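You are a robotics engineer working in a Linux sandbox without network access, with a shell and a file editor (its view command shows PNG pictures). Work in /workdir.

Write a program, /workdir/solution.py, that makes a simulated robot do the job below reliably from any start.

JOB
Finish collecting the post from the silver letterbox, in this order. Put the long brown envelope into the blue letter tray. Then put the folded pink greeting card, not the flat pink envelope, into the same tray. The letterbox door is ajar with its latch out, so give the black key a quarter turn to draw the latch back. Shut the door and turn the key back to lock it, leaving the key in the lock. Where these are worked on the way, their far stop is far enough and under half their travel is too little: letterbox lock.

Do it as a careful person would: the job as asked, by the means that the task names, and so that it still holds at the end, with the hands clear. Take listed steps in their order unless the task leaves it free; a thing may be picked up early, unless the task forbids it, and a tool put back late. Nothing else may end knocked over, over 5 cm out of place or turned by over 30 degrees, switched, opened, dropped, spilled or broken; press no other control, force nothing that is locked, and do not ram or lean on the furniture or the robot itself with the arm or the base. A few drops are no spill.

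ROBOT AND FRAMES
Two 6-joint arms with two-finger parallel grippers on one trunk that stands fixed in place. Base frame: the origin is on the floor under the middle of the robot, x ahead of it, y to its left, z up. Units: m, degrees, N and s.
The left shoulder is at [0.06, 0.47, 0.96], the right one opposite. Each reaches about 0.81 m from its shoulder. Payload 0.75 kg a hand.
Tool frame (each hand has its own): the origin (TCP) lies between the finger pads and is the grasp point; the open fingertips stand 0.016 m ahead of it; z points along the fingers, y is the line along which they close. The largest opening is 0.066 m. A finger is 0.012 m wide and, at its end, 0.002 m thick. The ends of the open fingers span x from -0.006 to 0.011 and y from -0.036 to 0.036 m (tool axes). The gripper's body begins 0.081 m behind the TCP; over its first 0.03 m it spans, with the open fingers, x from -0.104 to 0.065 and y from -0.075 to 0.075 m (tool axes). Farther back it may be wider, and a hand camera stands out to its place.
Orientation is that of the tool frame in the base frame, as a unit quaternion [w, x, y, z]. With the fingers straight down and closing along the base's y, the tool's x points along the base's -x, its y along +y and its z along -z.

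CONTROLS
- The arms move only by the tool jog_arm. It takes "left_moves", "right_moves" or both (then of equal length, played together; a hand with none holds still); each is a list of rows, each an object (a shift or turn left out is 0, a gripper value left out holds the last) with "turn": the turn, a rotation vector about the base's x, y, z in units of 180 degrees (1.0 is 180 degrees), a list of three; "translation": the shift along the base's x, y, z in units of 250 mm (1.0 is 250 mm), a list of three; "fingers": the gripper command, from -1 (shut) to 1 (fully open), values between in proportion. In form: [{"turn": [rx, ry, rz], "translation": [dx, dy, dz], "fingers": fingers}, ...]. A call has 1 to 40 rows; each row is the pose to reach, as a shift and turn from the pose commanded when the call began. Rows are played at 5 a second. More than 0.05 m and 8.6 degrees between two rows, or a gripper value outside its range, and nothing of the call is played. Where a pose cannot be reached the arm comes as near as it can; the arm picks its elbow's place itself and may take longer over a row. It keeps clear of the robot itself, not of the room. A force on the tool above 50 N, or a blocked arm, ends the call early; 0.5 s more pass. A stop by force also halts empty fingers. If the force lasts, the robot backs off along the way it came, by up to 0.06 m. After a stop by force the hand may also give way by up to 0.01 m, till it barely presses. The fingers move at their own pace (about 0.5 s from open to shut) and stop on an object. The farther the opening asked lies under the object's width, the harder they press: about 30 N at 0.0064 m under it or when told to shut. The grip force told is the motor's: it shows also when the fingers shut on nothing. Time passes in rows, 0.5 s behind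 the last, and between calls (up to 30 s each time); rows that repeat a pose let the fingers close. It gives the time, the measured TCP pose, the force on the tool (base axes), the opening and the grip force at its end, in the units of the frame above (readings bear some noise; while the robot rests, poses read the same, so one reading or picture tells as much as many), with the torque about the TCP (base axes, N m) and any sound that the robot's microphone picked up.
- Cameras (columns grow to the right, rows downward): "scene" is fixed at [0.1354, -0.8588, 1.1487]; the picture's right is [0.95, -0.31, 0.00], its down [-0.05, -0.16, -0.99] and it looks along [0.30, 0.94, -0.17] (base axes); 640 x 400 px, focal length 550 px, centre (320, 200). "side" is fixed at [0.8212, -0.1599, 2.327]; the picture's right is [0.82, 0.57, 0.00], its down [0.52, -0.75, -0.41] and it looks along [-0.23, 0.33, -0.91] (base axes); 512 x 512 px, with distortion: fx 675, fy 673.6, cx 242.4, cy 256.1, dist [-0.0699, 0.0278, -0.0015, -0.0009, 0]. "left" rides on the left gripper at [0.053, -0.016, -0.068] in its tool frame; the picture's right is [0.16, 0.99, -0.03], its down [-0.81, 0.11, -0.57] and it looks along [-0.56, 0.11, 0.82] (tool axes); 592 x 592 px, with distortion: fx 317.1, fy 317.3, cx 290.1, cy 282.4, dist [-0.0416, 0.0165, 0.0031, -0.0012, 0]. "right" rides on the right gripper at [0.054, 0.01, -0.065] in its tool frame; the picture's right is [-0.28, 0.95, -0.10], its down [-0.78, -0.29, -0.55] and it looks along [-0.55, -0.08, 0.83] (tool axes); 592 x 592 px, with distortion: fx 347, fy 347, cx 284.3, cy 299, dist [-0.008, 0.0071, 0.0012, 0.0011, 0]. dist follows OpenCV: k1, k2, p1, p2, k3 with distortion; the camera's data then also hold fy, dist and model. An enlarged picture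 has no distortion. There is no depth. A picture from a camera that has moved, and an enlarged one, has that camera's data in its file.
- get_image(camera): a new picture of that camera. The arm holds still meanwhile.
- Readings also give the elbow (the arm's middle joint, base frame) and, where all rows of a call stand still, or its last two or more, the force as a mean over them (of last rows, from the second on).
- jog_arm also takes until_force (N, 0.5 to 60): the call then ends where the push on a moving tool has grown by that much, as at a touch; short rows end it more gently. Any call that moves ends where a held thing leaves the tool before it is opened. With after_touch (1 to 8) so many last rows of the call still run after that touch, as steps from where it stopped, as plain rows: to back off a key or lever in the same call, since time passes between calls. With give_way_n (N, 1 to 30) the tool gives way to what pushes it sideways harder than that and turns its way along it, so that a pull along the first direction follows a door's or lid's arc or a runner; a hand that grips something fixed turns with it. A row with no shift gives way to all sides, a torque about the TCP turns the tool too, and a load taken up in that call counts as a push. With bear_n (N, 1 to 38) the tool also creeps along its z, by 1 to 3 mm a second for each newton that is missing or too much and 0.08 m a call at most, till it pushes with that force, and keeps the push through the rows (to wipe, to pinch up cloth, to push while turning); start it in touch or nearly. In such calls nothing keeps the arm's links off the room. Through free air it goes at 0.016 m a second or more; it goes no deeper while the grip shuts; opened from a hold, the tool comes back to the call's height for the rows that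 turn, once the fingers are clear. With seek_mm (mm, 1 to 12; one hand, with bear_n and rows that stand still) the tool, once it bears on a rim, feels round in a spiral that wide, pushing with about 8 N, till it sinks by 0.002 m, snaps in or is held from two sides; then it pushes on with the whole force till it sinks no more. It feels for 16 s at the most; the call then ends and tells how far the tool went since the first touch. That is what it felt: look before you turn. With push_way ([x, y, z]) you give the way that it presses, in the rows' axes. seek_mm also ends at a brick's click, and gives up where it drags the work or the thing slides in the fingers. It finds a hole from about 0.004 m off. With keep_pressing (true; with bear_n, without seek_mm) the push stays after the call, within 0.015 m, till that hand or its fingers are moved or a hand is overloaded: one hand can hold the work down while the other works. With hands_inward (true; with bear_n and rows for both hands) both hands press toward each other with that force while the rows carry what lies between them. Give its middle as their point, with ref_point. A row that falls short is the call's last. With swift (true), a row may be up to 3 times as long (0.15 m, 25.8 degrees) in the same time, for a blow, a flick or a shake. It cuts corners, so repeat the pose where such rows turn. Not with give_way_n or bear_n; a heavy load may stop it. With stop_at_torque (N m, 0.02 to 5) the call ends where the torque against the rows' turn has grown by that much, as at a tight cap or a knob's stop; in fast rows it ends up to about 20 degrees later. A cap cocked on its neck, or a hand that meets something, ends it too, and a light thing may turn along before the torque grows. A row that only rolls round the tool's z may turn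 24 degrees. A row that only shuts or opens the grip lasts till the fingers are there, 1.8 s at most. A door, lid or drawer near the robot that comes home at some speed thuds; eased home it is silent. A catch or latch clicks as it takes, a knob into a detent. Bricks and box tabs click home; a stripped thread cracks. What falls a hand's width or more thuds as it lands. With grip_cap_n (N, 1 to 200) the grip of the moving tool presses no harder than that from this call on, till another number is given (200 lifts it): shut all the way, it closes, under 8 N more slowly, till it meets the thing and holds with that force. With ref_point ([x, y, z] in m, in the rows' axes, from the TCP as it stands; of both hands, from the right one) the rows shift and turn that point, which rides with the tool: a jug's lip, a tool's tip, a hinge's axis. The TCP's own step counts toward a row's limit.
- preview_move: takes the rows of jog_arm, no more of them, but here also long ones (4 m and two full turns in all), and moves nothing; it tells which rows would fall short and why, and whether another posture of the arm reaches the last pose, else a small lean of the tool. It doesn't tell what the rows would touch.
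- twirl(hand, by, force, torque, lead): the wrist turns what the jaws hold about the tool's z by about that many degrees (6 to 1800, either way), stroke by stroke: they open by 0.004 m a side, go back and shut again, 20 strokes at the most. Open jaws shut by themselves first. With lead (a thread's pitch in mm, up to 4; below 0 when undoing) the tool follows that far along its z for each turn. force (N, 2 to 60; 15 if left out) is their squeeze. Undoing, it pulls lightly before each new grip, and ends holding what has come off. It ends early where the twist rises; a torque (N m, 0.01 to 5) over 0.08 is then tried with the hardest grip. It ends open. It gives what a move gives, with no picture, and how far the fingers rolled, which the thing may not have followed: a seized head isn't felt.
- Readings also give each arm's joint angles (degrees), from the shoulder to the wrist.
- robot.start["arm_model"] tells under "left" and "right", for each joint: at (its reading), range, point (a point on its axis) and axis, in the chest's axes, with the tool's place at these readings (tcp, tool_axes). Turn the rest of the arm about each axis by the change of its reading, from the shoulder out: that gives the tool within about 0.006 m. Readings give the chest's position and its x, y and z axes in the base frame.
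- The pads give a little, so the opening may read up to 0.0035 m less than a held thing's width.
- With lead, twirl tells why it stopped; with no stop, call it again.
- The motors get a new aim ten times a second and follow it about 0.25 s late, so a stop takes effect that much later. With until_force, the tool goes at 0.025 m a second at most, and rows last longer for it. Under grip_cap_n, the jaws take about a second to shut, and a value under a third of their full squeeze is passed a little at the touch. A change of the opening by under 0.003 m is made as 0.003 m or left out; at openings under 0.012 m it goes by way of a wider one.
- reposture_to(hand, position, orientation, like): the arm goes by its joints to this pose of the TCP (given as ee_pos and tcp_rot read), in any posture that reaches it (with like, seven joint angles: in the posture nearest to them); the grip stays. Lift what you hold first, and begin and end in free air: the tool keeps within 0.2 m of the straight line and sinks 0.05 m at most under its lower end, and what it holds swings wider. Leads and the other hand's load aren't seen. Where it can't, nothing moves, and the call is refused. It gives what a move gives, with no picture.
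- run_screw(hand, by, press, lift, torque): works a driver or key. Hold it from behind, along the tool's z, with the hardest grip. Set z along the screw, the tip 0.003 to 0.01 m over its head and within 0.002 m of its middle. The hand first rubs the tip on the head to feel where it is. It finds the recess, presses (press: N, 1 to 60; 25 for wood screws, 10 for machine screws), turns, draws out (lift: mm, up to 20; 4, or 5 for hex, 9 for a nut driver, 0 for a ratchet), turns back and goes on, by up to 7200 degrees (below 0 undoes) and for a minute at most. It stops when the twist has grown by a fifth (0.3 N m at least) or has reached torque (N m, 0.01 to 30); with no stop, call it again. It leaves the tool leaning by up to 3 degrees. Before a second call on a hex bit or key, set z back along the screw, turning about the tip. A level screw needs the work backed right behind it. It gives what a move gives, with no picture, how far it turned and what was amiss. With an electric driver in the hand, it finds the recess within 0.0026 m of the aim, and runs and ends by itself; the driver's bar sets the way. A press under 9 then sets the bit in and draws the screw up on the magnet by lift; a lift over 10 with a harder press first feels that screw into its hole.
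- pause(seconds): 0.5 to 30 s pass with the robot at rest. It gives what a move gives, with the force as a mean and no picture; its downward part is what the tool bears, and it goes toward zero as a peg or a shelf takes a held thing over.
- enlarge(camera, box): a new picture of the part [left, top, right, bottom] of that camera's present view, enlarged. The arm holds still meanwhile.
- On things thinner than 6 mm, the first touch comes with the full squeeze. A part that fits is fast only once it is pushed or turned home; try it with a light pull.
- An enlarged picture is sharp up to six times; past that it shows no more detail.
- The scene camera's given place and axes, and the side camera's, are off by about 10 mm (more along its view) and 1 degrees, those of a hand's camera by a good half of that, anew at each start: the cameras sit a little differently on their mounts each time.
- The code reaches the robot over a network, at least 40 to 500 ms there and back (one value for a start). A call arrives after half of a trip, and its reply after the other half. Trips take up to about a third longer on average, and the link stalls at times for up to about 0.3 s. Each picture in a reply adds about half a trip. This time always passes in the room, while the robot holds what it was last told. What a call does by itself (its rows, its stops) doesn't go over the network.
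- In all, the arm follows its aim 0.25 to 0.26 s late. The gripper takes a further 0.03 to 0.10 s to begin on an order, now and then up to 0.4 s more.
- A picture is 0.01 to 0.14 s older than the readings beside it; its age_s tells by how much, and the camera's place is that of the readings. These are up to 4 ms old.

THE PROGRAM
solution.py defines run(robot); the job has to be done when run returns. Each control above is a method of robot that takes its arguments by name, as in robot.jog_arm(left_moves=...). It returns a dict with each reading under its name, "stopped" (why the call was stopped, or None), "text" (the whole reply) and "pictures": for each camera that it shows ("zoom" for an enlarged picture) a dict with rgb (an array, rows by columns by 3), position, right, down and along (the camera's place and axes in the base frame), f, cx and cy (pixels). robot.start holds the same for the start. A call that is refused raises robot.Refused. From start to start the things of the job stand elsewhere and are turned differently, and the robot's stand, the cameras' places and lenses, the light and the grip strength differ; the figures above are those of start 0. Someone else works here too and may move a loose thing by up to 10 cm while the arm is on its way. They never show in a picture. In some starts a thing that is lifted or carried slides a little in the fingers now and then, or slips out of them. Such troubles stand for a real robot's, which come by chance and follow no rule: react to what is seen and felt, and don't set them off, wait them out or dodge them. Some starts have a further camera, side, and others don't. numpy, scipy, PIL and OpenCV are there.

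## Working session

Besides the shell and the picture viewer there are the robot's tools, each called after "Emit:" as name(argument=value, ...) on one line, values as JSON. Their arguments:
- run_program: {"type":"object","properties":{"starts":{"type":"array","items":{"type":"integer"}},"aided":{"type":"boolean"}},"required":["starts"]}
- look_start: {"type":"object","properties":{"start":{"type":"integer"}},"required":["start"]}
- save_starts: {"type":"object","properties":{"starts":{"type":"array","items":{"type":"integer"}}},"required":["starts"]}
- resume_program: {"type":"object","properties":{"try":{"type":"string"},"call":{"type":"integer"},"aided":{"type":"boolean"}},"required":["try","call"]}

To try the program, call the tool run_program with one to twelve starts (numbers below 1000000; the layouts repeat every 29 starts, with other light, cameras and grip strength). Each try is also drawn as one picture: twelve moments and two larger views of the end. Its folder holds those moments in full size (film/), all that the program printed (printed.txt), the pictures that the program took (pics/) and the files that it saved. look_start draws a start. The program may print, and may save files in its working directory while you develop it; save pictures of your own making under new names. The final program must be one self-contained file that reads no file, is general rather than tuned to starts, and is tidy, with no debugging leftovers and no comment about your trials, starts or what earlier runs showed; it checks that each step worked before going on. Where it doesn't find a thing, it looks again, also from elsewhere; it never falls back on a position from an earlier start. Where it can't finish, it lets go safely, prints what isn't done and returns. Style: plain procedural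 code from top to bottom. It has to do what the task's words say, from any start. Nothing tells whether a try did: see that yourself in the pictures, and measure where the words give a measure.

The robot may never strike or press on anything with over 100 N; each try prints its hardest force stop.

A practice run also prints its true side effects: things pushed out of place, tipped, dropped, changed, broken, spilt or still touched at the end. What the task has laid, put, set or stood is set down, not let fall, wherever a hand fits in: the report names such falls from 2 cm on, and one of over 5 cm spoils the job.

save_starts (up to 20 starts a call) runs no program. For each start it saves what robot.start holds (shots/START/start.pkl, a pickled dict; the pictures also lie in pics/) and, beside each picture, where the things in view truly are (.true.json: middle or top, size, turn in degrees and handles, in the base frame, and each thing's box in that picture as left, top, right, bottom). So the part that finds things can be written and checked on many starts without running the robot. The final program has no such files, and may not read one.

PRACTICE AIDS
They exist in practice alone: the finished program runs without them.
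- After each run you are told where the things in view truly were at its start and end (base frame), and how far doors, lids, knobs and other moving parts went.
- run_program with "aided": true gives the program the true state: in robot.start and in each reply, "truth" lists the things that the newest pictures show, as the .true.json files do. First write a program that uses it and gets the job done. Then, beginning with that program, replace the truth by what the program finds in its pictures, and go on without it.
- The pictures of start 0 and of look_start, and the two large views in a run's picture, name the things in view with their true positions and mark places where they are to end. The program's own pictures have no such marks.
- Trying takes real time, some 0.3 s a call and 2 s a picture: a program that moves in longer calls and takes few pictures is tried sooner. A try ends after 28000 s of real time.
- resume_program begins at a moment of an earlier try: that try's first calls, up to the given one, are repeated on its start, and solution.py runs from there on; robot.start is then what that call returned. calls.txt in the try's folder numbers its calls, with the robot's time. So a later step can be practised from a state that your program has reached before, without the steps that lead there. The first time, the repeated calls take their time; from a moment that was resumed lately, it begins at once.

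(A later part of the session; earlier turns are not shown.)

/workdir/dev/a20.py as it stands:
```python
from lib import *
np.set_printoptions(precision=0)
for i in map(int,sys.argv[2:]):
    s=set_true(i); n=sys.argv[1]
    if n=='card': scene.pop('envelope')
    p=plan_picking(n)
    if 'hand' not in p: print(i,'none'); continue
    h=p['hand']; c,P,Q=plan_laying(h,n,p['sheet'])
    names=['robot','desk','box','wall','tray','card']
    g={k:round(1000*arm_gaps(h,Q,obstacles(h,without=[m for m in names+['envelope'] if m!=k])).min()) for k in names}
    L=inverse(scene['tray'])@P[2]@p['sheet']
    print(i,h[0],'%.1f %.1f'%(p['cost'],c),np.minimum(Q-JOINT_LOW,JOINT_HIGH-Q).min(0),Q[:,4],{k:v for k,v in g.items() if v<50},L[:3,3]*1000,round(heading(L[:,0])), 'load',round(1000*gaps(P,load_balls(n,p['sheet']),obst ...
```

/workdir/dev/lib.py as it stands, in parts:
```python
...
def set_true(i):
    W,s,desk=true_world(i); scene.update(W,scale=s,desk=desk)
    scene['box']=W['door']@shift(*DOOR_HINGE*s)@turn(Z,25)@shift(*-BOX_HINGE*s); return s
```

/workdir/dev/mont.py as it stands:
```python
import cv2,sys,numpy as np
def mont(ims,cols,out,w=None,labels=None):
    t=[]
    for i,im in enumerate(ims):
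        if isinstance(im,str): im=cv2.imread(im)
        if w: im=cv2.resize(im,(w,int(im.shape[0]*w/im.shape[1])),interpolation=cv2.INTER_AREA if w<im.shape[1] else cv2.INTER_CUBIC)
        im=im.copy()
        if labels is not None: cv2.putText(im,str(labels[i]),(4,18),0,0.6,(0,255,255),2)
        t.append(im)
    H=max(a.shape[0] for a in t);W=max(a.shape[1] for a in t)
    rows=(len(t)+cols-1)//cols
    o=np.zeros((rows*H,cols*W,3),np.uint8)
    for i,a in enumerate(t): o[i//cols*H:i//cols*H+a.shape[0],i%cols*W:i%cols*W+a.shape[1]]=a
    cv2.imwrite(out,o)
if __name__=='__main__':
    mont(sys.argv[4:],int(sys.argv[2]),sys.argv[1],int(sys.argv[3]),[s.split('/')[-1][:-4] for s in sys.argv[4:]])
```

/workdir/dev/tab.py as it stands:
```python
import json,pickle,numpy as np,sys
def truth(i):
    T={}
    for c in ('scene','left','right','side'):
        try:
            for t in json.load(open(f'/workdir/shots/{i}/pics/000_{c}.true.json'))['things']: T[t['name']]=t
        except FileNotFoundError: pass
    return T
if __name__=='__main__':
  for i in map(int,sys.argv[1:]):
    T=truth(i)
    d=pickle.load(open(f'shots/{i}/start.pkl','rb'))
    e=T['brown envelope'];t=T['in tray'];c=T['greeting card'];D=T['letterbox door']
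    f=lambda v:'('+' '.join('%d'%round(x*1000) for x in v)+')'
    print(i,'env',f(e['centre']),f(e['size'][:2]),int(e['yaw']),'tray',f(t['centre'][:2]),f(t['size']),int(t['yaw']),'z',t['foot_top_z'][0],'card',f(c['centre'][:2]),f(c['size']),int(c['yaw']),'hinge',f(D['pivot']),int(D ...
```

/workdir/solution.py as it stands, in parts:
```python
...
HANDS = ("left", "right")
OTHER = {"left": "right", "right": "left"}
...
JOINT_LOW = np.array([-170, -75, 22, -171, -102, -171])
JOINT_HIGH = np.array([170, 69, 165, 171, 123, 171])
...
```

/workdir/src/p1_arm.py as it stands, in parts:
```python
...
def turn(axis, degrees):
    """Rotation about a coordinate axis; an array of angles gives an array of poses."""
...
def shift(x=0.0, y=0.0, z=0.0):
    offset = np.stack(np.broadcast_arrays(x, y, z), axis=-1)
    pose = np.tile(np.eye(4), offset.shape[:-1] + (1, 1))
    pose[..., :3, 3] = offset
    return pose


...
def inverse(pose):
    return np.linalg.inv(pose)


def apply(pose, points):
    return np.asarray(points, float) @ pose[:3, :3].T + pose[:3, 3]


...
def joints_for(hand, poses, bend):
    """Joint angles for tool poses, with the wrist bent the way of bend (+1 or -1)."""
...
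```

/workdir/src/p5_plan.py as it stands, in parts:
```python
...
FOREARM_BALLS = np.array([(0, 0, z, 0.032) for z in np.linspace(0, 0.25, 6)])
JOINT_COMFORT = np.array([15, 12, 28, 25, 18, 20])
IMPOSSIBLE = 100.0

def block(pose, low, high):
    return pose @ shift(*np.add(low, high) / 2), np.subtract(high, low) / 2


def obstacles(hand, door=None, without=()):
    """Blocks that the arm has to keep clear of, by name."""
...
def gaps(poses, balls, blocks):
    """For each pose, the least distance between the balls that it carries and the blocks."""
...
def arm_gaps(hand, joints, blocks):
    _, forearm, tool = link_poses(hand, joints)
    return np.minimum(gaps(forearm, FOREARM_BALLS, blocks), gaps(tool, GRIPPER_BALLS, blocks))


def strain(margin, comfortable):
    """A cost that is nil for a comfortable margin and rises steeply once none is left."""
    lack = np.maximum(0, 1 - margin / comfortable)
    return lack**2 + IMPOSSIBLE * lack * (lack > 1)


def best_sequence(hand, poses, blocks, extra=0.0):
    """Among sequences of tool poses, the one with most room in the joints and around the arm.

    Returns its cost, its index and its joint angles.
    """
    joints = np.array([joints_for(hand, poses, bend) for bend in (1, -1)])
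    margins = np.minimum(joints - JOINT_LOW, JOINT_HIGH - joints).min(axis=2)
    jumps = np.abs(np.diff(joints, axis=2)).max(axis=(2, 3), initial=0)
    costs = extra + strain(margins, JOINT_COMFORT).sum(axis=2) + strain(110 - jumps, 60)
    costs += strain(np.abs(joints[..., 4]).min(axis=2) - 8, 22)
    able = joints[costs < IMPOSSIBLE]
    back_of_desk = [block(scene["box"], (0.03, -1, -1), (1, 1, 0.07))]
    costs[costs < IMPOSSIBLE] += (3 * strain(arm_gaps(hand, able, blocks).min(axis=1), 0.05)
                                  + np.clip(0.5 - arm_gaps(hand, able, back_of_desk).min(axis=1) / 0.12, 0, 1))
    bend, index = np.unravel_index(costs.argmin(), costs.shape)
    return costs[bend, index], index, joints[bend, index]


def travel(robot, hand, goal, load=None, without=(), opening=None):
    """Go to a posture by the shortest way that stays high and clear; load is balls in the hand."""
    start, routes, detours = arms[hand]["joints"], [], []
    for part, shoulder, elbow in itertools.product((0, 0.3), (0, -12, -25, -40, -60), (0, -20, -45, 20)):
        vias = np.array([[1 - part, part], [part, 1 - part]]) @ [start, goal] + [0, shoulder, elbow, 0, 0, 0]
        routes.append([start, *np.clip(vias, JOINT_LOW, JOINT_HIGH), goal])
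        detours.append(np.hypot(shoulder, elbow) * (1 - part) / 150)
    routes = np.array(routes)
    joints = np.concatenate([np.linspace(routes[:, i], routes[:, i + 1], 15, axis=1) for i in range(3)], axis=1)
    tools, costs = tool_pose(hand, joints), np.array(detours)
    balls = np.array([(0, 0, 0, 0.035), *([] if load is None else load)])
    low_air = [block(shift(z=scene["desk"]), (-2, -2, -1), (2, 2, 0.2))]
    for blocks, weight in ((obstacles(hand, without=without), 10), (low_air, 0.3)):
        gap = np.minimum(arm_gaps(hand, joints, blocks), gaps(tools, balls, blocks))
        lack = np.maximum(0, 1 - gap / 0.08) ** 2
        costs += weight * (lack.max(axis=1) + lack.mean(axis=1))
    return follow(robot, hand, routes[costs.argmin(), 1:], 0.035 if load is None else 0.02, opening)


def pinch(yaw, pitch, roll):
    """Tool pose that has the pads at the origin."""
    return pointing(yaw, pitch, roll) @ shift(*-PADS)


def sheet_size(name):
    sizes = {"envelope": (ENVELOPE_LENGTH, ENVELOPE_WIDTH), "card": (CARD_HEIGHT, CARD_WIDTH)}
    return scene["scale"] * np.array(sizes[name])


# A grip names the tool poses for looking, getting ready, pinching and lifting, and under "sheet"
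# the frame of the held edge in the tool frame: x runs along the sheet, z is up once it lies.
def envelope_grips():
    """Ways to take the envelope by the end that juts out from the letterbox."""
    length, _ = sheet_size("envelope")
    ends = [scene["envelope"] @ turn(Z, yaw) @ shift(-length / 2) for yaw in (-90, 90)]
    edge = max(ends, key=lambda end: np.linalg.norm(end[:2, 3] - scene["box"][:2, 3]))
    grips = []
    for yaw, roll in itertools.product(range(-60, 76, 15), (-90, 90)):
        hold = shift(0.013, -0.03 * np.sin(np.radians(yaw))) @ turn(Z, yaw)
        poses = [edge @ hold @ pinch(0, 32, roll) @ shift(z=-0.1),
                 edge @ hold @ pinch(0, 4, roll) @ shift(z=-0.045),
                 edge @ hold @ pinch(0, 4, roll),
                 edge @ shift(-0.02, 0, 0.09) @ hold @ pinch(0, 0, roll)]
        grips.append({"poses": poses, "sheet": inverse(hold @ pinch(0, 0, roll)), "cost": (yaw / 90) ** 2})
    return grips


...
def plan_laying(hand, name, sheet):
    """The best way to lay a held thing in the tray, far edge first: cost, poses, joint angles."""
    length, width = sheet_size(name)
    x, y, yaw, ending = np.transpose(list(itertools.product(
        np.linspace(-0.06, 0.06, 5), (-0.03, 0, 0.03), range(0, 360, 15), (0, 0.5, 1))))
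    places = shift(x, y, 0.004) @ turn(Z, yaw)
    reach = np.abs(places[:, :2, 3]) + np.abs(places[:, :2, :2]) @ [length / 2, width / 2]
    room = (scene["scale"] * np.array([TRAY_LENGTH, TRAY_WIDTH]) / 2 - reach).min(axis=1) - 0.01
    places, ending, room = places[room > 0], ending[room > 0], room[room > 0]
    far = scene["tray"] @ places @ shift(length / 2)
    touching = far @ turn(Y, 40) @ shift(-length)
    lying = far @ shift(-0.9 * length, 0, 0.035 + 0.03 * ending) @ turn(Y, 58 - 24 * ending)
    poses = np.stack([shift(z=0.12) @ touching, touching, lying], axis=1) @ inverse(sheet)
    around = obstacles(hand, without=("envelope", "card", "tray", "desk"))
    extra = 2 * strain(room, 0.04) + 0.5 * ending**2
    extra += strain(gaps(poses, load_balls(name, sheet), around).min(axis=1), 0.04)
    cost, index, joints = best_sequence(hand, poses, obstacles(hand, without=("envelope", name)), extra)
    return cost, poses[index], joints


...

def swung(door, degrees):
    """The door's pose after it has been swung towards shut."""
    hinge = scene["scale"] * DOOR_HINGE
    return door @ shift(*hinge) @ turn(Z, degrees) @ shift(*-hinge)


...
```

```bash
cd /workdir && python3 - <<'E'
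import re
p='src/p5_plan.py'; s=open(p).read()
s=s.replace("""    lying = far @ shift(-0.9 * length, 0, 0.035 + 0.03 * ending) @ turn(Y, 58 - 24 * ending)""",
"""    lying = far @ shift(-(0.94 - 0.1 * ending) * length, 0, (0.28 + 0.1 * ending) * length) @ turn(Y, 36 + 34 * ending)""")
s=s.replace("extra = 2 * strain(room, 0.04) + 0.5 * ending**2","extra = 2 * strain(room, 0.04) + (ending - 0.5)**2")
s=s.replace("range(-60, 76, 15), (-90, 90)","range(-60, 121, 15), (-90, 90)")
s=s.replace("shift(0.013, -0.03 * np.sin(np.radians(yaw))) @ turn(Z, yaw)","shift(0.014, (0.016 - width / 2) * np.clip(yaw / 75, -1, 1)) @ turn(Z, yaw)")
s=s.replace('length, _ = sheet_size("envelope")','length, width = sheet_size("envelope")')
open(p,'w').write(s)
E
python3 dev/a20.py envelope $(seq 0 28) > tmp/o1 & python3 dev/a20.py card $(seq 0 28) > tmp/o2; wait; cat tmp/o1 tmp/o2
```

```text
0 l 0.5 1.2 [161.  51.  17.  62.  80. 117.] [42. 43. 27.] {} [-75.   0.  88.] 0 load 34
1 l 1.7 0.7 [115.  42.  42.  50.  35. 153.] [-67. -62. -61.] {'tray': 34} [-81.  30.  94.] 0 load 195
2 l 0.5 2.3 [ 66.  48.  27. 127.  34.  50.] [89. 72. 37.] {'robot': 45, 'tray': 41} [60. 75. 88.] -90 load 39
3 l 0.5 0.3 [ 49.  63.  32. 102.  56. 122.] [67. 55. 29.] {} [-78.  21.  94.] -15 load 114
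4 l 0.3 0.3 [138.  27.  61. 117.  40. 148.] [83. 73. 66.] {} [-76.   0.  89.] 0 load 168
5 l 0.3 0.2 [154.  44.  21.  77.  66.  82.] [57. 50. 37.] {} [ 83. -22.  77.] 165 load 132
6 r 1.4 2.0 [132.  24.  62. 133.  66.  85.] [-22. -36. -28.] {'tray': 16} [-76. -30.  89.] 0 load 196
7 l 0.1 0.4 [121.  31.  48. 113.  44. 133.] [79. 68. 57.] {'tray': 40} [72.  0. 84.] 180 load 149
8 l 0.1 0.4 [115.  36.  41. 102.  51. 135.] [72. 62. 54.] {'tray': 40} [-73.  -0.  86.] 0 load 166
9 l 0.1 0.4 [111.  32.  49. 110.  45. 136.] [78. 68. 58.] {'tray': 40} [73.  0. 85.] 180 load 150
10 l 0.4 2.3 [ 60.  47.  19. 102.  46.  80.] [77. 61. 26.] {'robot': 45, 'tray': 44} [60. 72. 84.] -90 load 43
11 l 0.4 0.9 [ 56.  49.  24. 127.  33.  88.] [90. 72. 36.] {} [-75.  30.  88.] 0 load 16
12 l 0.1 0.4 [128.  25.  57.  90.  64. 145.] [59. 54. 53.] {'tray': 40} [72.  0. 84.] 180 load 163
13 l 0.2 0.2 [147.  31.  58. 114.  39.  90.] [84. 73. 59.] {'tray': 42} [ 84. -23.  78.] 165 load 159
14 l 0.1 0.4 [149.  39.  41.  98.  49.  47.] [74. 65. 34.] {'tray': 40} [-75.   0.  88.] 0 load 108
15 l 0.3 0.5 [161.  27.  64.  18.  60. 124.] [-42. -38. -23.] {'tray': 49} [-73.   0.  85.] 0 load 104
16 l 0.5 1.5 [ 71.  45.  26. 132.  30.  60.] [93. 75. 38.] {'robot': 41} [72. 19. 87.] -165 load 4
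17 l 0.1 0.2 [157.  45.  46.  54.  68. 139.] [-34. -30. -30.] {'tray': 43} [ 94. -30.  84.] 180 load 90
18 l 0.1 0.3 [123.  57.  24.  40.  35. 147.] [-67. -57. -51.] {'tray': 47} [-81.  -0.  95.] 0 load 161
19 l 0.2 0.3 [135.  36.  35.  69.  54. 135.] [-48. -47. -42.] {'tray': 41} [ 83. -22.  77.] 165 load 142
20 l 0.5 2.9 [ 80.  46.  32. 130.  30.  50.] [93. 77. 41.] {'tray': 41} [-60. -76.  89.] 90 load 25
21 l 0.1 0.8 [139.  38.  30.  22.  83. 115.] [22. 40. 26.] {'tray': 39} [-70. -19.  84.] 15 load 149
22 r 0.6 1.7 [144.  24.  55.  70.  51. 142.] [-51. -50. -51.] {'desk': 47, 'tray': 36} [ 52. -47.  84.] 150 load 221
23 l 0.1 0.3 [147.  64.  28. 103.  48. 102.] [75. 64. 32.] {} [-81.  22.  98.] -15 load 121
24 l 0.2 0.4 [122.  28.  56.  95.  60. 147.] [63. 57. 56.] {'tray': 40} [-73.   0.  86.] 0 load 210
25 l 0.6 0.3 [160.  26.  61.  60.  63. 122.] [-39. -36. -26.] {'tray': 44} [ 81. -22.  75.] 165 load 115
26 l 0.4 0.3 [158.  26.  58.  78.  76.  94.] [47. 45. 34.] {'tray': 39} [ 82. -22.  76.] 165 load 104
27 l 0.6 1.2 [ 64.  45.  31. 137.  30. 113.] [93. 73. 47.] {} [-74.  30.  87.] 0 load 13
28 none
0 l 0.1 0.9 [162.  46.  23.  48.  66. 110.] [-36. -30. -26.] {'tray': 43} [-83.  14.  51.] -15 load 96
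1 r 1.1 263.5 [110.  -2. -11.  41.  87.  52.] [36. 18.  9.] {'desk': 30, 'tray': -20} [ 17. -95.  47.] 105 load 89
2 l 0.0 0.9 [ 73.  45.  28.  34.  20. 136.] [-82. -64. -48.] {'robot': 28, 'tray': 30} [46. 54. 51.] -75 load 52
3 l 0.1 0.1 [ 63.  59.  26.  93.  66. 148.] [57. 47. 35.] {} [-60. -30.  54.] 0 load 147
4 r 0.1 327.4 [102. -10. -11. 122.  13. 124.] [110. 106.  95.] {} [60. 49. 59.] -90 load 163
5 r 0.1 336.8 [104. -11. -11. 131.   9.  14.] [114. 108. 109.] {'robot': 23} [-12. -24.  58.] 30 load 12
6 r 0.0 0.5 [130.  11.  36. 119.  90. 151.] [33. 21. 31.] {'tray': 40} [-58. -49.  52.] 60 load 236
7 l 0.8 0.0 [135.  27.  27.  89.  40. 133.] [-57. -62. -51.] {} [ 21. -14.  49.] 165 load 185
8 r 0.3 339.7 [ 99. -11. -11. 131.  10.  13.] [113. 107. 108.] {'robot': 36} [-15.  12.  57.] -15 load 67
9 r 0.1 344.8 [ 99. -12. -11. 134.   5.  22.] [118. 112. 109.] {'robot': 24} [ 10. -23.  56.] 150 load 63
10 l 0.0 1.0 [ 77.  38.  35.  28.  18. 131.] [-84. -67. -50.] {'robot': 30, 'tray': 29} [74. 51. 49.] -105 load 29
11 l 0.1 0.3 [ 66.  43.  37. 142.  34.  55.] [89. 68. 55.] {'tray': 41} [-78. -28.  51.] 30 load 24
12 r 0.3 347.8 [115. -12. -11. 135.   4.  26.] [119. 114. 109.] {'box': 32} [-70.  23.  56.] -30 load 145
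13 r 0.2 326.9 [ 94. -10. -11. 121.  30. 141.] [93. 89. 88.] {'robot': 44} [60. 49. 59.] -90 load 48
14 l 0.5 0.0 [161.  26.  57. 100.  44.  65.] [79. 73. 60.] {} [-26.  -0.  51.] 0 load 118
15 r 0.1 347.6 [117. -12. -11. 133.   8.  18.] [115. 109. 108.] {'box': 34} [11. 23. 56.] -150 load 159
16 l 0.1 0.9 [65. 45. 16. 84. 62. 65.] [61. 50. 37.] {'robot': 43, 'tray': 29} [60. 55. 51.] -90 load 44
17 l 1.6 0.2 [162.  39.  48.  39.  88.  58.] [26. 35. 25.] {'tray': 40} [ 82. -30.  55.] 150 load 97
18 l 0.4 0.1 [135.  56.  26.  76.  68.  87.] [55. 42. 29.] {'tray': 46} [ 15. -58.  55.] 105 load 184
19 l 1.6 0.3 [141.  37.  35.  54.  68. 141.] [-31. -29. -34.] {} [ 58. -48.  51.] 120 load 154
20 l 0.0 1.3 [ 95.  41.  38. 134.  29.  78.] [94. 77. 44.] {} [-60. -49.  59.] 90 load 39
21 r 0.0 345.0 [103. -12. -11. 125.   4. 111.] [119. 114.  98.] {} [-76.  30.  56.] 0 load 108
22 r 0.0 0.0 [140.  23.  39.  28.  49. 151.] [-53. -40. -43.] {'tray': 45} [83. 30. 55.] -150 load 174
23 l 0.6 0.0 [164.  46.  52. 122.  30.  95.] [93. 77. 61.] {} [30. 62. 56.] -90 load 112
24 r 0.1 341.4 [105. -12. -11. 132.  10.  14.] [113. 107. 108.] {} [-16.  12.  57.] -15 load 170
25 r 0.1 347.2 [118. -12. -11. 132.   9.  16.] [114. 108. 108.] {} [-15. -12.  56.] 15 load 162
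26 r 0.7 3.0 [112.   1.   5. 128.  68.  31.] [55. 40. 31.] {'tray': 18} [-60.  61.  43.] -90 load 103
27 l 0.0 1.9 [ 72.  41.  29. 126.  41.  75.] [82. 64. 47.] {'robot': 36, 'tray': 31} [-53.  44.  50.] -15 load 10
28 r 0.4 294.0 [124.  -6. -11. 133.  45.  58.] [68. 60. 78.] {'box': 34, 'tray': 42} [113. -30.  63.] 180 load 238
```

```bash
cd /workdir && cat > dev/a21.py <<'E'
from lib import *
np.set_printoptions(precision=0)
for i in map(int,sys.argv[1:]):
  s=set_true(i); h='right'
  for k,g in enumerate(envelope_grips()):
    if k<18: continue
    c,_,Q=best_sequence(h,np.array([g['poses']]),obstacles(h,without=('envelope',)))
    c2,P,Q2=plan_laying(h,'envelope',g['sheet'])
    print(i,k,'%.1f'%c,np.minimum(Q-JOINT_LOW,JOINT_HIGH-Q).min(0),Q[:,2],Q[:,4],arm_gaps(h,Q,obstacles(h,without=('envelope',)))*1000,'| %.1f'%c2,np.minimum(Q2-JOINT_LOW,JOINT_HIGH-Q2).min(0))
E
python3 dev/a21.py 28 6
```

```text
28 18 253.6 [120.  -1. -11.  77.   6. 157.] [11. 11. 11. 11.] [117. 110. 106. 106.] [64. 33.  2. 16.] | 350.0 [130. -12. -11.  78.  83.  31.]
28 19 364.0 [120.  -1. -11.  77.   6.  -2.] [11. 11. 11. 11.] [117. 110. 106. 106.] [64. 33.  1. 17.] | 352.7 [129. -13. -11.  61.  83. 107.]
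28 20 247.4 [119.  -1. -11.  81.  17. 156.] [11. 11. 11. 11.] [106.  96.  92.  92.] [85. 47. 12. 35.] | 390.5 [105. -17. -11.  80.  24.  94.]
28 21 347.8 [119.  -1. -11.  81.  17.  -0.] [11. 11. 11. 11.] [106.  96.  92.  92.] [84. 49. 15. 33.] | 392.8 [105. -17. -11.  80.  24.  28.]
28 22 141.4 [119.   0. -11.  85.  28. 147.] [11. 11. 11. 11.] [95. 81. 77. 77.] [101.  54.  18.  45.] | 417.2 [105. -20. -11.  68.  27.  92.]
28 23 141.7 [119.   0. -11.  48.   7. 147.] [11. 20. 11. 11.] [-95. -81. -77. -77.] [99. 44.  9. 43.] | 419.6 [105. -20. -11.  68.  27.  29.]
28 24 108.3 [121.  12.  -2.  78.  47. 146.] [37. 63. 53. 20.] [76. 63. 59. 60.] [106.  26.   6.  52.] | 437.8 [106. -22. -11.  60.  45. 121.]
28 25 338.1 [121.  16.   5.  43.  27. 147.] [41. 64. 55. 27.] [-75. -63. -59. -60.] [97.  6. -6. 46.] | 439.5 [106. -23. -11.  60.  45.  33.]
6 18 0.0 [131.  29.  44.  84.  23. 139.] [66. 80. 83. 72.] [ 99. 100.  95.  99.] [147.  91.  49.  77.] | 2.9 [138.  18.  56. 157.  51. 123.]
6 19 0.6 [131.  30.  46.  84.  23.   5.] [68. 81. 84. 74.] [ 99. 100.  95.  99.] [145.  88.  44.  71.] | 106.3 [122.  -0.  45.  45.  71.  69.]
6 20 0.1 [130.  39.  65.  79.  35. 132.] [ 88. 100.  99.  90.] [83. 88. 83. 85.] [140.  81.  41.  69.] | 103.1 [144.   7.  68.  15.  59.  -0.]
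6 21 0.2 [130.  40.  64.  50.  14. 132.] [ 90. 101. 100.  91.] [-83. -88. -83. -85.] [138.  81.  37.  62.] | 103.2 [144.   6.  67. 137.  38.  -0.]
6 22 1.0 [131.  47.  49.  67.  47. 124.] [106. 116. 113. 104.] [67. 76. 71. 71.] [126.  53.  21.  59.] | 103.7 [140.  -0.  60. 133.  17. 135.]
6 23 1.9 [131.  47.  48.  54.  26. 124.] [107. 117. 114. 105.] [-67. -76. -71. -71.] [122.  42.  10.  53.] | 105.8 [141.  -0.  61. 133.  20.  19.]
6 24 2.6 [136.  53.  35.  49.  58. 114.] [119. 130. 124. 115.] [50. 65. 61. 57.] [103.  23.   3.  51.] | 168.8 [145.  -8.  56.  36.  34.  15.]
6 25 135.3 [136.  53.  34.  48.  58.  -7.] [120. 131. 125. 116.] [49. 65. 61. 56.] [95.  4. -7. 46.] | 175.7 [145.  -9.  54.  37.  34. 133.]
```

```bash
cd /workdir
ls runs/005_start4/pics runs/006_start0/pics runs/011_start5/pics runs/010_start4/pics; python3 dev/mont.py tmp/m.png 4 480 $(ls runs/005_start4/pics/*.png | sed -n '4,7p') $(ls runs/010_start4/pics/*.png | tail -n 4)
```

```text
runs/005_start4/pics:
000_left.json
000_left.png
000_right.json
000_right.png
000_scene.json
000_scene.png
000_side.json
000_side.png
004_left.json
004_left.png
006_left.json
006_left.png
007_zoom.json
007_zoom.png
009_left.json
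009_left.png
012_left.json
012_left.png
014_left.json
014_left.png
016_left.json
016_left.png
018_left.json
018_left.png
021_left.json
021_left.png
023_left.json
023_left.png
025_left.json
025_left.png
027_left.json
027_left.png
030_left.json
030_left.png
031_zoom.json
031_zoom.png
032_zoom.json
032_zoom.png
033_zoom.json
033_zoom.png
034_zoom.json
034_zoom.png

runs/006_start0/pics:
000_left.json
000_left.png
000_right.json
000_right.png
000_scene.json
000_scene.png
000_side.json
000_side.png
001_zoom.json
001_zoom.png
002_zoom.json
002_zoom.png
003_zoom.json
003_zoom.png
004_zoom.json
004_zoom.png

runs/010_start4/pics:
000_left.json
000_left.png
000_right.json
000_right.png
000_scene.json
000_scene.png
000_side.json
000_side.png
004_left.json
004_left.png
008_left.json
008_left.png
014_left.json
014_left.png
015_zoom.json
015_zoom.png
016_zoom.json
016_zoom.png
021_left.json
021_left.png
022_zoom.json
022_zoom.png
029_left.json
029_left.png
030_zoom.json
030_zoom.png
033_left.json
033_left.png
034_zoom.json
034_zoom.png

runs/011_start5/pics:
000_left.json
000_left.png
000_right.json
000_right.png
000_scene.json
000_scene.png
000_side.json
000_side.png
004_left.json
004_left.png
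006_left.json
006_left.png
011_left.json
011_left.png
013_left.json
013_left.png
021_left.json
021_left.png
```

View /workdir/tmp/m.png

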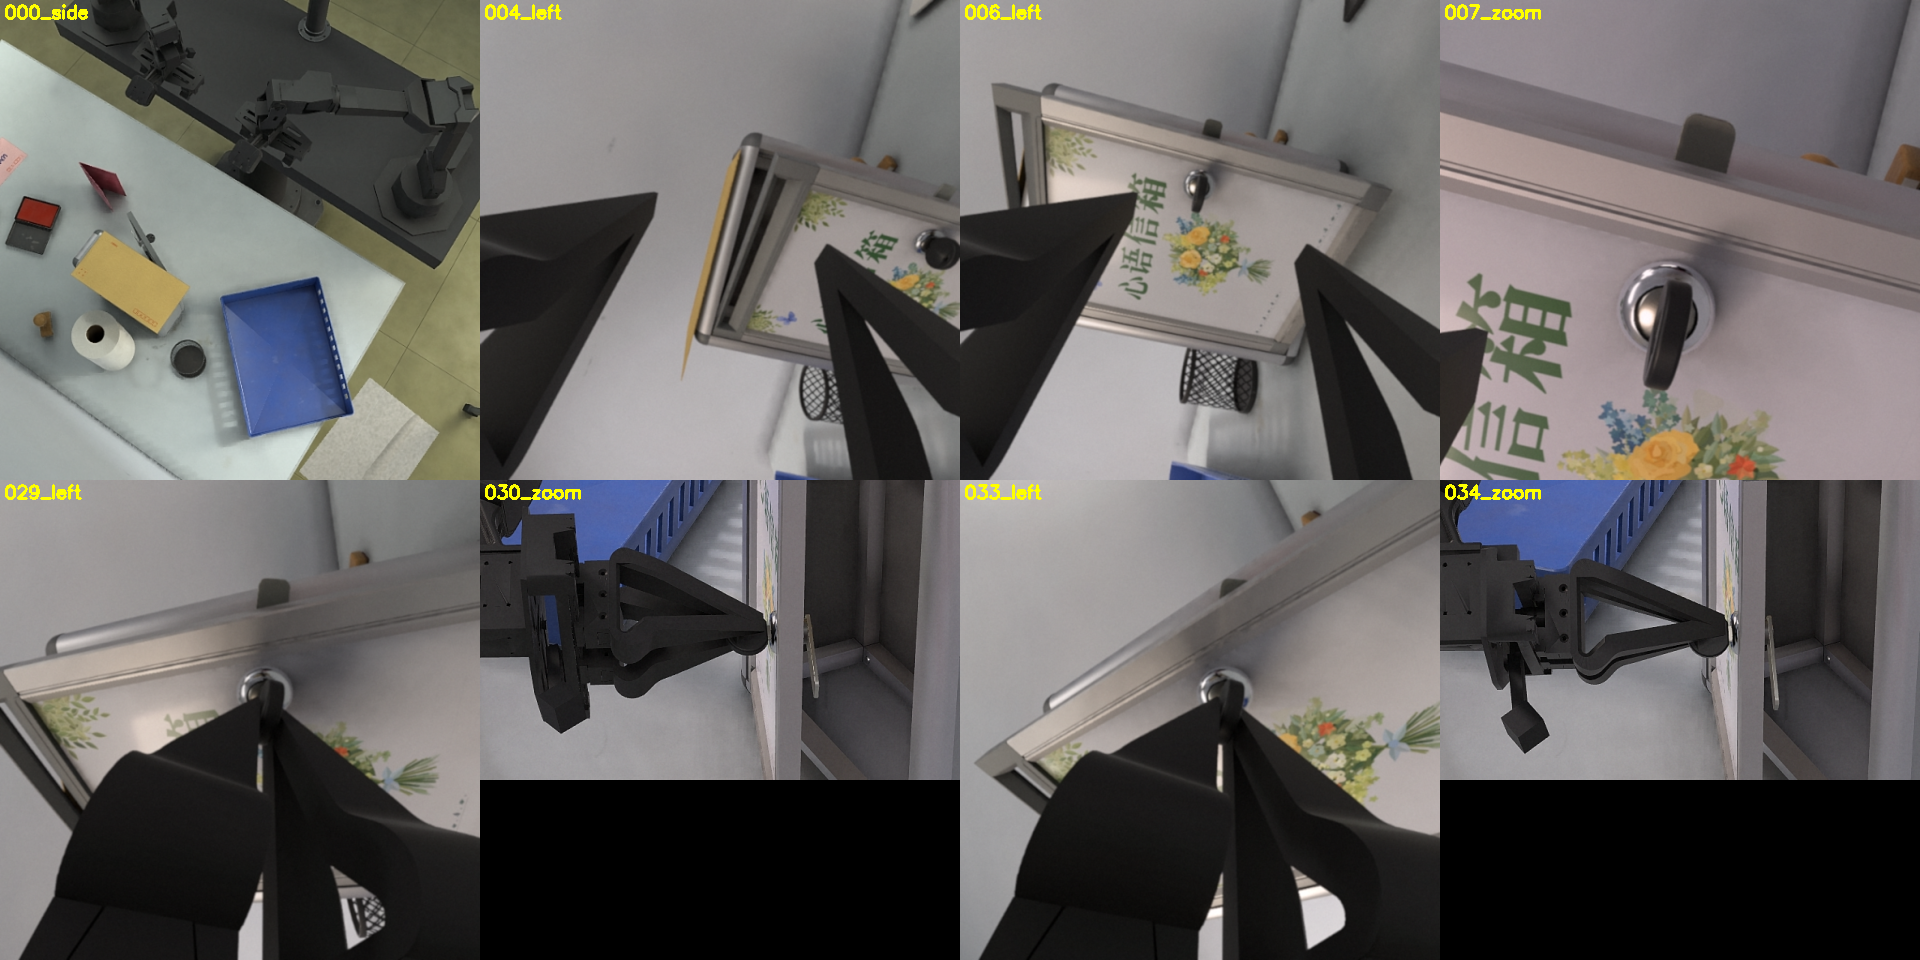

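```bash
cd /workdir && python3 - <<'E'
p='src/p5_plan.py'; s=open(p).read()
a=s.index('def best_sequence'); b=s.index('def travel')
s=s[:a]+'''def rate(hand, poses, blocks, extra=0.0):
    """Costs and joint angles for sequences of tool poses; lack of room in or around the arm costs."""
    joints = np.array([joints_for(hand, poses, bend) for bend in (1, -1)])
    margins = np.minimum(joints - JOINT_LOW, JOINT_HIGH - joints).min(axis=2)
    jumps = np.abs(np.diff(joints, axis=2)).max(axis=(2, 3), initial=0)
    costs = extra + strain(margins, JOINT_COMFORT).sum(axis=2) + strain(110 - jumps, 60)
    costs += strain(np.abs(joints[..., 4]).min(axis=2) - 8, 22)
    able = joints[costs < IMPOSSIBLE]
    back_of_desk = [block(scene["box"], (0.03, -1, -1), (1, 1, 0.07))]
    costs[costs < IMPOSSIBLE] += (3 * strain(arm_gaps(hand, able, blocks).min(axis=1), 0.05)
                                  + np.clip(0.5 - arm_gaps(hand, able, back_of_desk).min(axis=1) / 0.12, 0, 1))
    return costs.min(axis=0), joints[costs.argmin(axis=0), range(len(poses))]


'''+s[b:]
a=s.index('# A grip names'); b=s.index('def swung')
s=s[:a]+'''# A grip consists of the tool poses, in the thing's frame, for looking, getting ready, pinching and
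# lifting; the held edge in the tool frame (x runs along the sheet, z is up once it lies); and a cost.

def envelope_grips():
    """Ways to take the envelope by an end or a corner that juts out."""
    length, width = sheet_size("envelope")
    for end, yaw, roll in itertools.product((-90, 90), range(-120, 121, 15), (-90, 90)):
        edge = turn(Z, end) @ shift(-length / 2)
        hold = edge @ shift(0.014, (0.016 - width / 2) * np.clip(yaw / 75, -1, 1)) @ turn(Z, yaw)
        poses = [hold @ pinch(0, 32, roll) @ shift(z=-0.1), hold @ pinch(0, 4, roll) @ shift(z=-0.045),
                 hold @ pinch(0, 4, roll), shift(z=0.07) @ hold @ pinch(0, 4, roll) @ shift(z=-0.02)]
        yield poses, inverse(hold @ pinch(0, 0, roll)) @ edge, (yaw / 90) ** 2


def card_grips():
    """Ways to take the card by the free upper corner of one leaf."""
    length, width = sheet_size("card")
    fold = shift(-width * np.cos(np.radians(CARD_SPREAD)) / 2, 0, length)
    for side, lean, tilt, roll in itertools.product((-1, 1), (-25, 0, 25, 50), (0, -15, 15), (-90, 90)):
        upper, lower = (fold @ turn(Z, leaf * CARD_SPREAD) @ shift(width / 2) @ turn(Z, 90 * side) @ turn(Y, 90)
                        for leaf in (side, -side))
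        hold = upper @ shift(0.018, side * (0.021 - width / 2)) @ turn(Z, side * lean)
        grasp = hold @ pinch(0, tilt, roll)
        poses = [shift(z=0.03) @ grasp @ shift(z=-0.11), grasp @ shift(z=-0.055), grasp, shift(z=0.1) @ grasp]
        yield poses, inverse(hold @ pinch(0, 0, roll)) @ lower, (lean / 90) ** 2 + 0.4 * (lean < 0) + abs(tilt) / 15


def grips_for(name):
    """The poses, held edges and costs of all grips on a thing, as three arrays."""
    grips = envelope_grips() if name == "envelope" else card_grips()
    return [np.array(column) for column in zip(*grips)]


def load_balls(name, sheet):
    """Balls that cover a held thing, in the tool frame."""
    length, width = sheet_size(name)
    points = [(x * length, y * width, 0) for x in (0, 0.5, 1) for y in (-0.5, 0.5)]
    return np.c_[apply(sheet, points), np.full(len(points), 0.01)]


def rate_grips(hand, name, poses, extra):
    blocks = obstacles(hand, without=(name,))
    room = gaps(poses[:, 2], FINGER_BALLS, blocks)
    return rate(hand, poses, blocks, extra + strain(room, 0.01))


def plan_laying(hand, name, grip):
    """The best way to lay a held thing in the tray, far edge first."""
    length, width = sheet_size(name)
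    sheet = grips_for(name)[1][grip]
    x, y, yaw, bend = np.transpose(list(itertools.product(
        np.linspace(-0.06, 0.06, 5), (-0.03, 0, 0.03), range(0, 360, 15), (0, 0.5, 1))))
    places = shift(x, y, 0.004) @ turn(Z, yaw)
    reach = np.abs(places[:, :2, 3]) + np.abs(places[:, :2, :2]) @ [length / 2, width / 2]
    room = (scene["scale"] * np.array([TRAY_LENGTH, TRAY_WIDTH]) / 2 - reach).min(axis=1) - 0.01
    places, bend, room = places[room > 0], bend[room > 0], room[room > 0]
    far = scene["tray"] @ places @ shift(length / 2)
    touching = far @ turn(Y, 40) @ shift(-length)
    lying = far @ shift((0.1 * bend - 0.94) * length, 0, (0.28 + 0.1 * bend) * length) @ turn(Y, 36 + 34 * bend)
    poses = np.stack([shift(z=0.12) @ touching, touching, lying], axis=1) @ inverse(sheet)
    around = obstacles(hand, without=("envelope", "card", "tray", "desk"))
    extra = 2 * strain(room, 0.04) + (bend - 0.5) ** 2
    extra += strain(gaps(poses, load_balls(name, sheet), around).min(axis=1), 0.04)
    costs, joints = rate(hand, poses, obstacles(hand, without=("envelope", name)), extra)
    best = costs.argmin()
    return {"cost": costs[best], "poses": poses[best], "joints": joints[best]}


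def relay_places(name):
    """Where a thing can be set down again: the envelope on the letterbox, the card on the desk."""
    if name == "envelope":
        x, y, yaw = np.transpose(list(itertools.product((-0.03, -0.015), (-0.05, 0, 0.05), range(-60, 61, 15))))
        return scene["box"] @ shift(x, y, scene["scale"] * BOX_HALF[2]) @ turn(Z, yaw)
    x, y, yaw = np.transpose(list(itertools.product(
        (-0.37, -0.31, -0.25), np.linspace(-0.25, 0.25, 9), range(0, 360, 30))))
    places = scene["box"] @ shift(*scene["scale"] * np.array([x, y, 0 * x - BOX_HALF[2]])) @ turn(Z, yaw)
    balls = np.array([(0, 0, height, 0.09) for height in (0.03, 0.1)])
    return places[gaps(places, balls, obstacles("left", without=("card", "desk"))) > 0]


def plan_relay(hand, name, grip):
    """The best way to set a held thing down where the other hand can take it on to the tray."""
    poses, _, costs = grips_for(name)
    places = relay_places(name)
    setting, joints = rate_grips(hand, name, places[:, None] @ poses[grip], 3 * costs[grip])
    near = np.argsort(setting)[:60]
    taking, _ = rate_grips(OTHER[hand], name, (places[near, None, None] @ poses).reshape(-1, 4, 4, 4),
                           np.tile(costs, len(near)))
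    totals = setting[near, None] + taking.reshape(len(near), -1)
    total, onward = cheapest(totals.min(axis=0), lambda grip: plan_laying(OTHER[hand], name, grip)["cost"])
    best = near[totals[:, onward].argmin()]
    return {"cost": RELAY_COST + total, "place": places[best], "joints": joints[best]}


def cheapest(costs, further_cost, most=20):
    """The least sum of a known cost and a further one that is slow to find, with its index."""
    best = (np.inf, 0)
    for index in np.argsort(costs)[:most]:
        if costs[index] > min(best[0] - 0.3, IMPOSSIBLE):
            break
        best = min(best, (costs[index] + further_cost(index), index))
    return best


def plan_picking(name):
    """The hand and grip that best take a thing and can then bring it to the tray."""
    poses, _, extra = grips_for(name)
    plans = []
    for plan_next, most in ((plan_laying, 12), (plan_relay, 2)):
        for hand in HANDS:
            costs, joints = rate_grips(hand, name, scene[name] @ poses, extra)
            total, grip = cheapest(costs, lambda grip: plan_next(hand, name, grip)["cost"], most)
            plans.append({"cost": total, "hand": hand, "grip": grip, "joints": joints[grip]})
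        best = min(plans, key=lambda plan: plan["cost"])
        if best["cost"] < RELAY_COST + 1:
            break
    return best


'''+s[b:]
s=s.replace("IMPOSSIBLE = 100.0","RELAY_COST, IMPOSSIBLE = 3.0, 100.0")
s=s.replace("JOINT_COMFORT =","FINGER_BALLS = np.array([(0.002, y, z, radius) for y in (-0.024, 0.024) for z, radius in ((0.011, 0.006), (-0.02, 0.014))])\nJOINT_COMFORT =")
open(p,'w').write(s)
E
cat > dev/a17.py <<'E'
from lib import *
for i in range(29):
    s=set_true(i); out=[]
    for n in ('envelope','card'):
        t0=time.time()
        p=plan_picking(n); l=plan_laying(p['hand'],n,p['grip']); o='%5.1f lay %5.1f %s%2d'%(p['cost'],l['cost'],p['hand'][0],p['grip']); t1=time.time()
        if l['cost']>RELAY_COST:
            r=plan_relay(p['hand'],n,p['grip']); o+=' relay %.1f %s %s'%(r['cost'],(r['place'][:2,3]*1000).round(),((inverse(scene['box'])@r['place'])[:2,3]*1000).round())
        out.append(o+' %.0fs |'%(t1-t0)); scene.pop(n)
    print('%2d'%i,*out)
E
python3 dev/a17.py
```

```text
 0   1.6 lay   1.2 l19 0s |   1.0 lay   0.9 l36 0s |
 1   2.4 lay   0.7 l22 0s |   3.1 lay 292.9 r 6 relay 3.1 [324. -68.] [-334.   67.] 1s |
 2   2.7 lay   2.3 l19 0s |   1.0 lay   1.0 l 7 1s |
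 3   0.8 lay   0.3 l18 0s |   0.2 lay   0.1 l30 0s |
 4   0.5 lay   0.3 l19 0s |   3.0 lay 328.1 r31 relay 3.0 [329. -27.] [-314.  -63.] 1s |
 5   0.6 lay   0.2 l18 0s |   3.0 lay 337.9 r31 relay 3.0 [284. -58.] [-372.  -63.] 1s |
 6   3.4 lay   2.0 r24 0s |   0.5 lay   0.5 r 6 0s |
 7   0.5 lay   0.4 l21 0s |   0.8 lay   0.0 l 0 0s |
 8   0.5 lay   0.4 l21 0s |   3.0 lay 341.5 r 6 relay 3.0 [315.  -5.] [-303.    0.] 1s |
 9   0.5 lay   0.4 l21 0s |   3.0 lay 347.7 r 7 relay 3.0 [315.   3.] [-301.    0.] 1s |
10   2.7 lay   2.3 l18 0s |   1.1 lay   1.1 l31 0s |
11   1.3 lay   0.9 l18 0s |   0.4 lay   0.3 l13 1s |
12   0.5 lay   0.4 l21 0s |   3.1 lay 348.9 r31 relay 3.1 [369.   7.] [-241.    0.] 1s |
13   0.4 lay   0.2 l20 0s |   3.0 lay 328.6 r30 relay 3.0 [311.  13.] [-315.    0.] 1s |
14   0.5 lay   0.4 l21 0s |   0.5 lay   0.0 l 0 0s |
15   0.8 lay   0.5 l19 0s |   3.3 lay 349.0 r 6 relay 3.3 [310. -29.] [-302.   -0.] 1s |
16   2.1 lay   1.5 l19 0s |   1.0 lay   0.9 l 6 1s |
17   0.3 lay   0.2 l20 0s |   1.7 lay   0.2 l 5 0s |
18   0.4 lay   0.3 l20 0s |   0.5 lay   0.1 l19 1s |
19   0.5 lay   0.3 l20 0s |   1.9 lay   0.3 l44 1s |
20   3.4 lay   2.9 l19 0s |   1.3 lay   1.3 l 6 0s |
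21   1.0 lay   0.8 l21 0s |   3.0 lay 346.6 r 7 relay 3.0 [276.  20.] [-356.   60.] 1s |
22   2.3 lay   1.7 r24 0s |   0.1 lay   0.1 r30 0s |
23   0.4 lay   0.3 l20 0s |   0.6 lay   0.0 l42 1s |
24   0.6 lay   0.4 l21 0s |   3.1 lay 343.2 r 6 relay 3.1 [293. -32.] [-363.   61.] 1s |
25   0.9 lay   0.3 l19 0s |   3.0 lay 349.2 r31 relay 3.0 [293. -21.] [-360.  122.] 1s |
26   0.7 lay   0.3 l20 0s |   3.9 lay   3.3 r37 relay 3.2 [270.  45.] [-365.  185.] 0s |
27   1.8 lay   1.2 l14 0s |   1.9 lay   1.9 l 7 1s |
28  16.5 lay 437.8 r32 relay 11.7 [ 604. -206.] [-30.  50.] 0s |   2.7 lay   0.7 l 5 0s |
```

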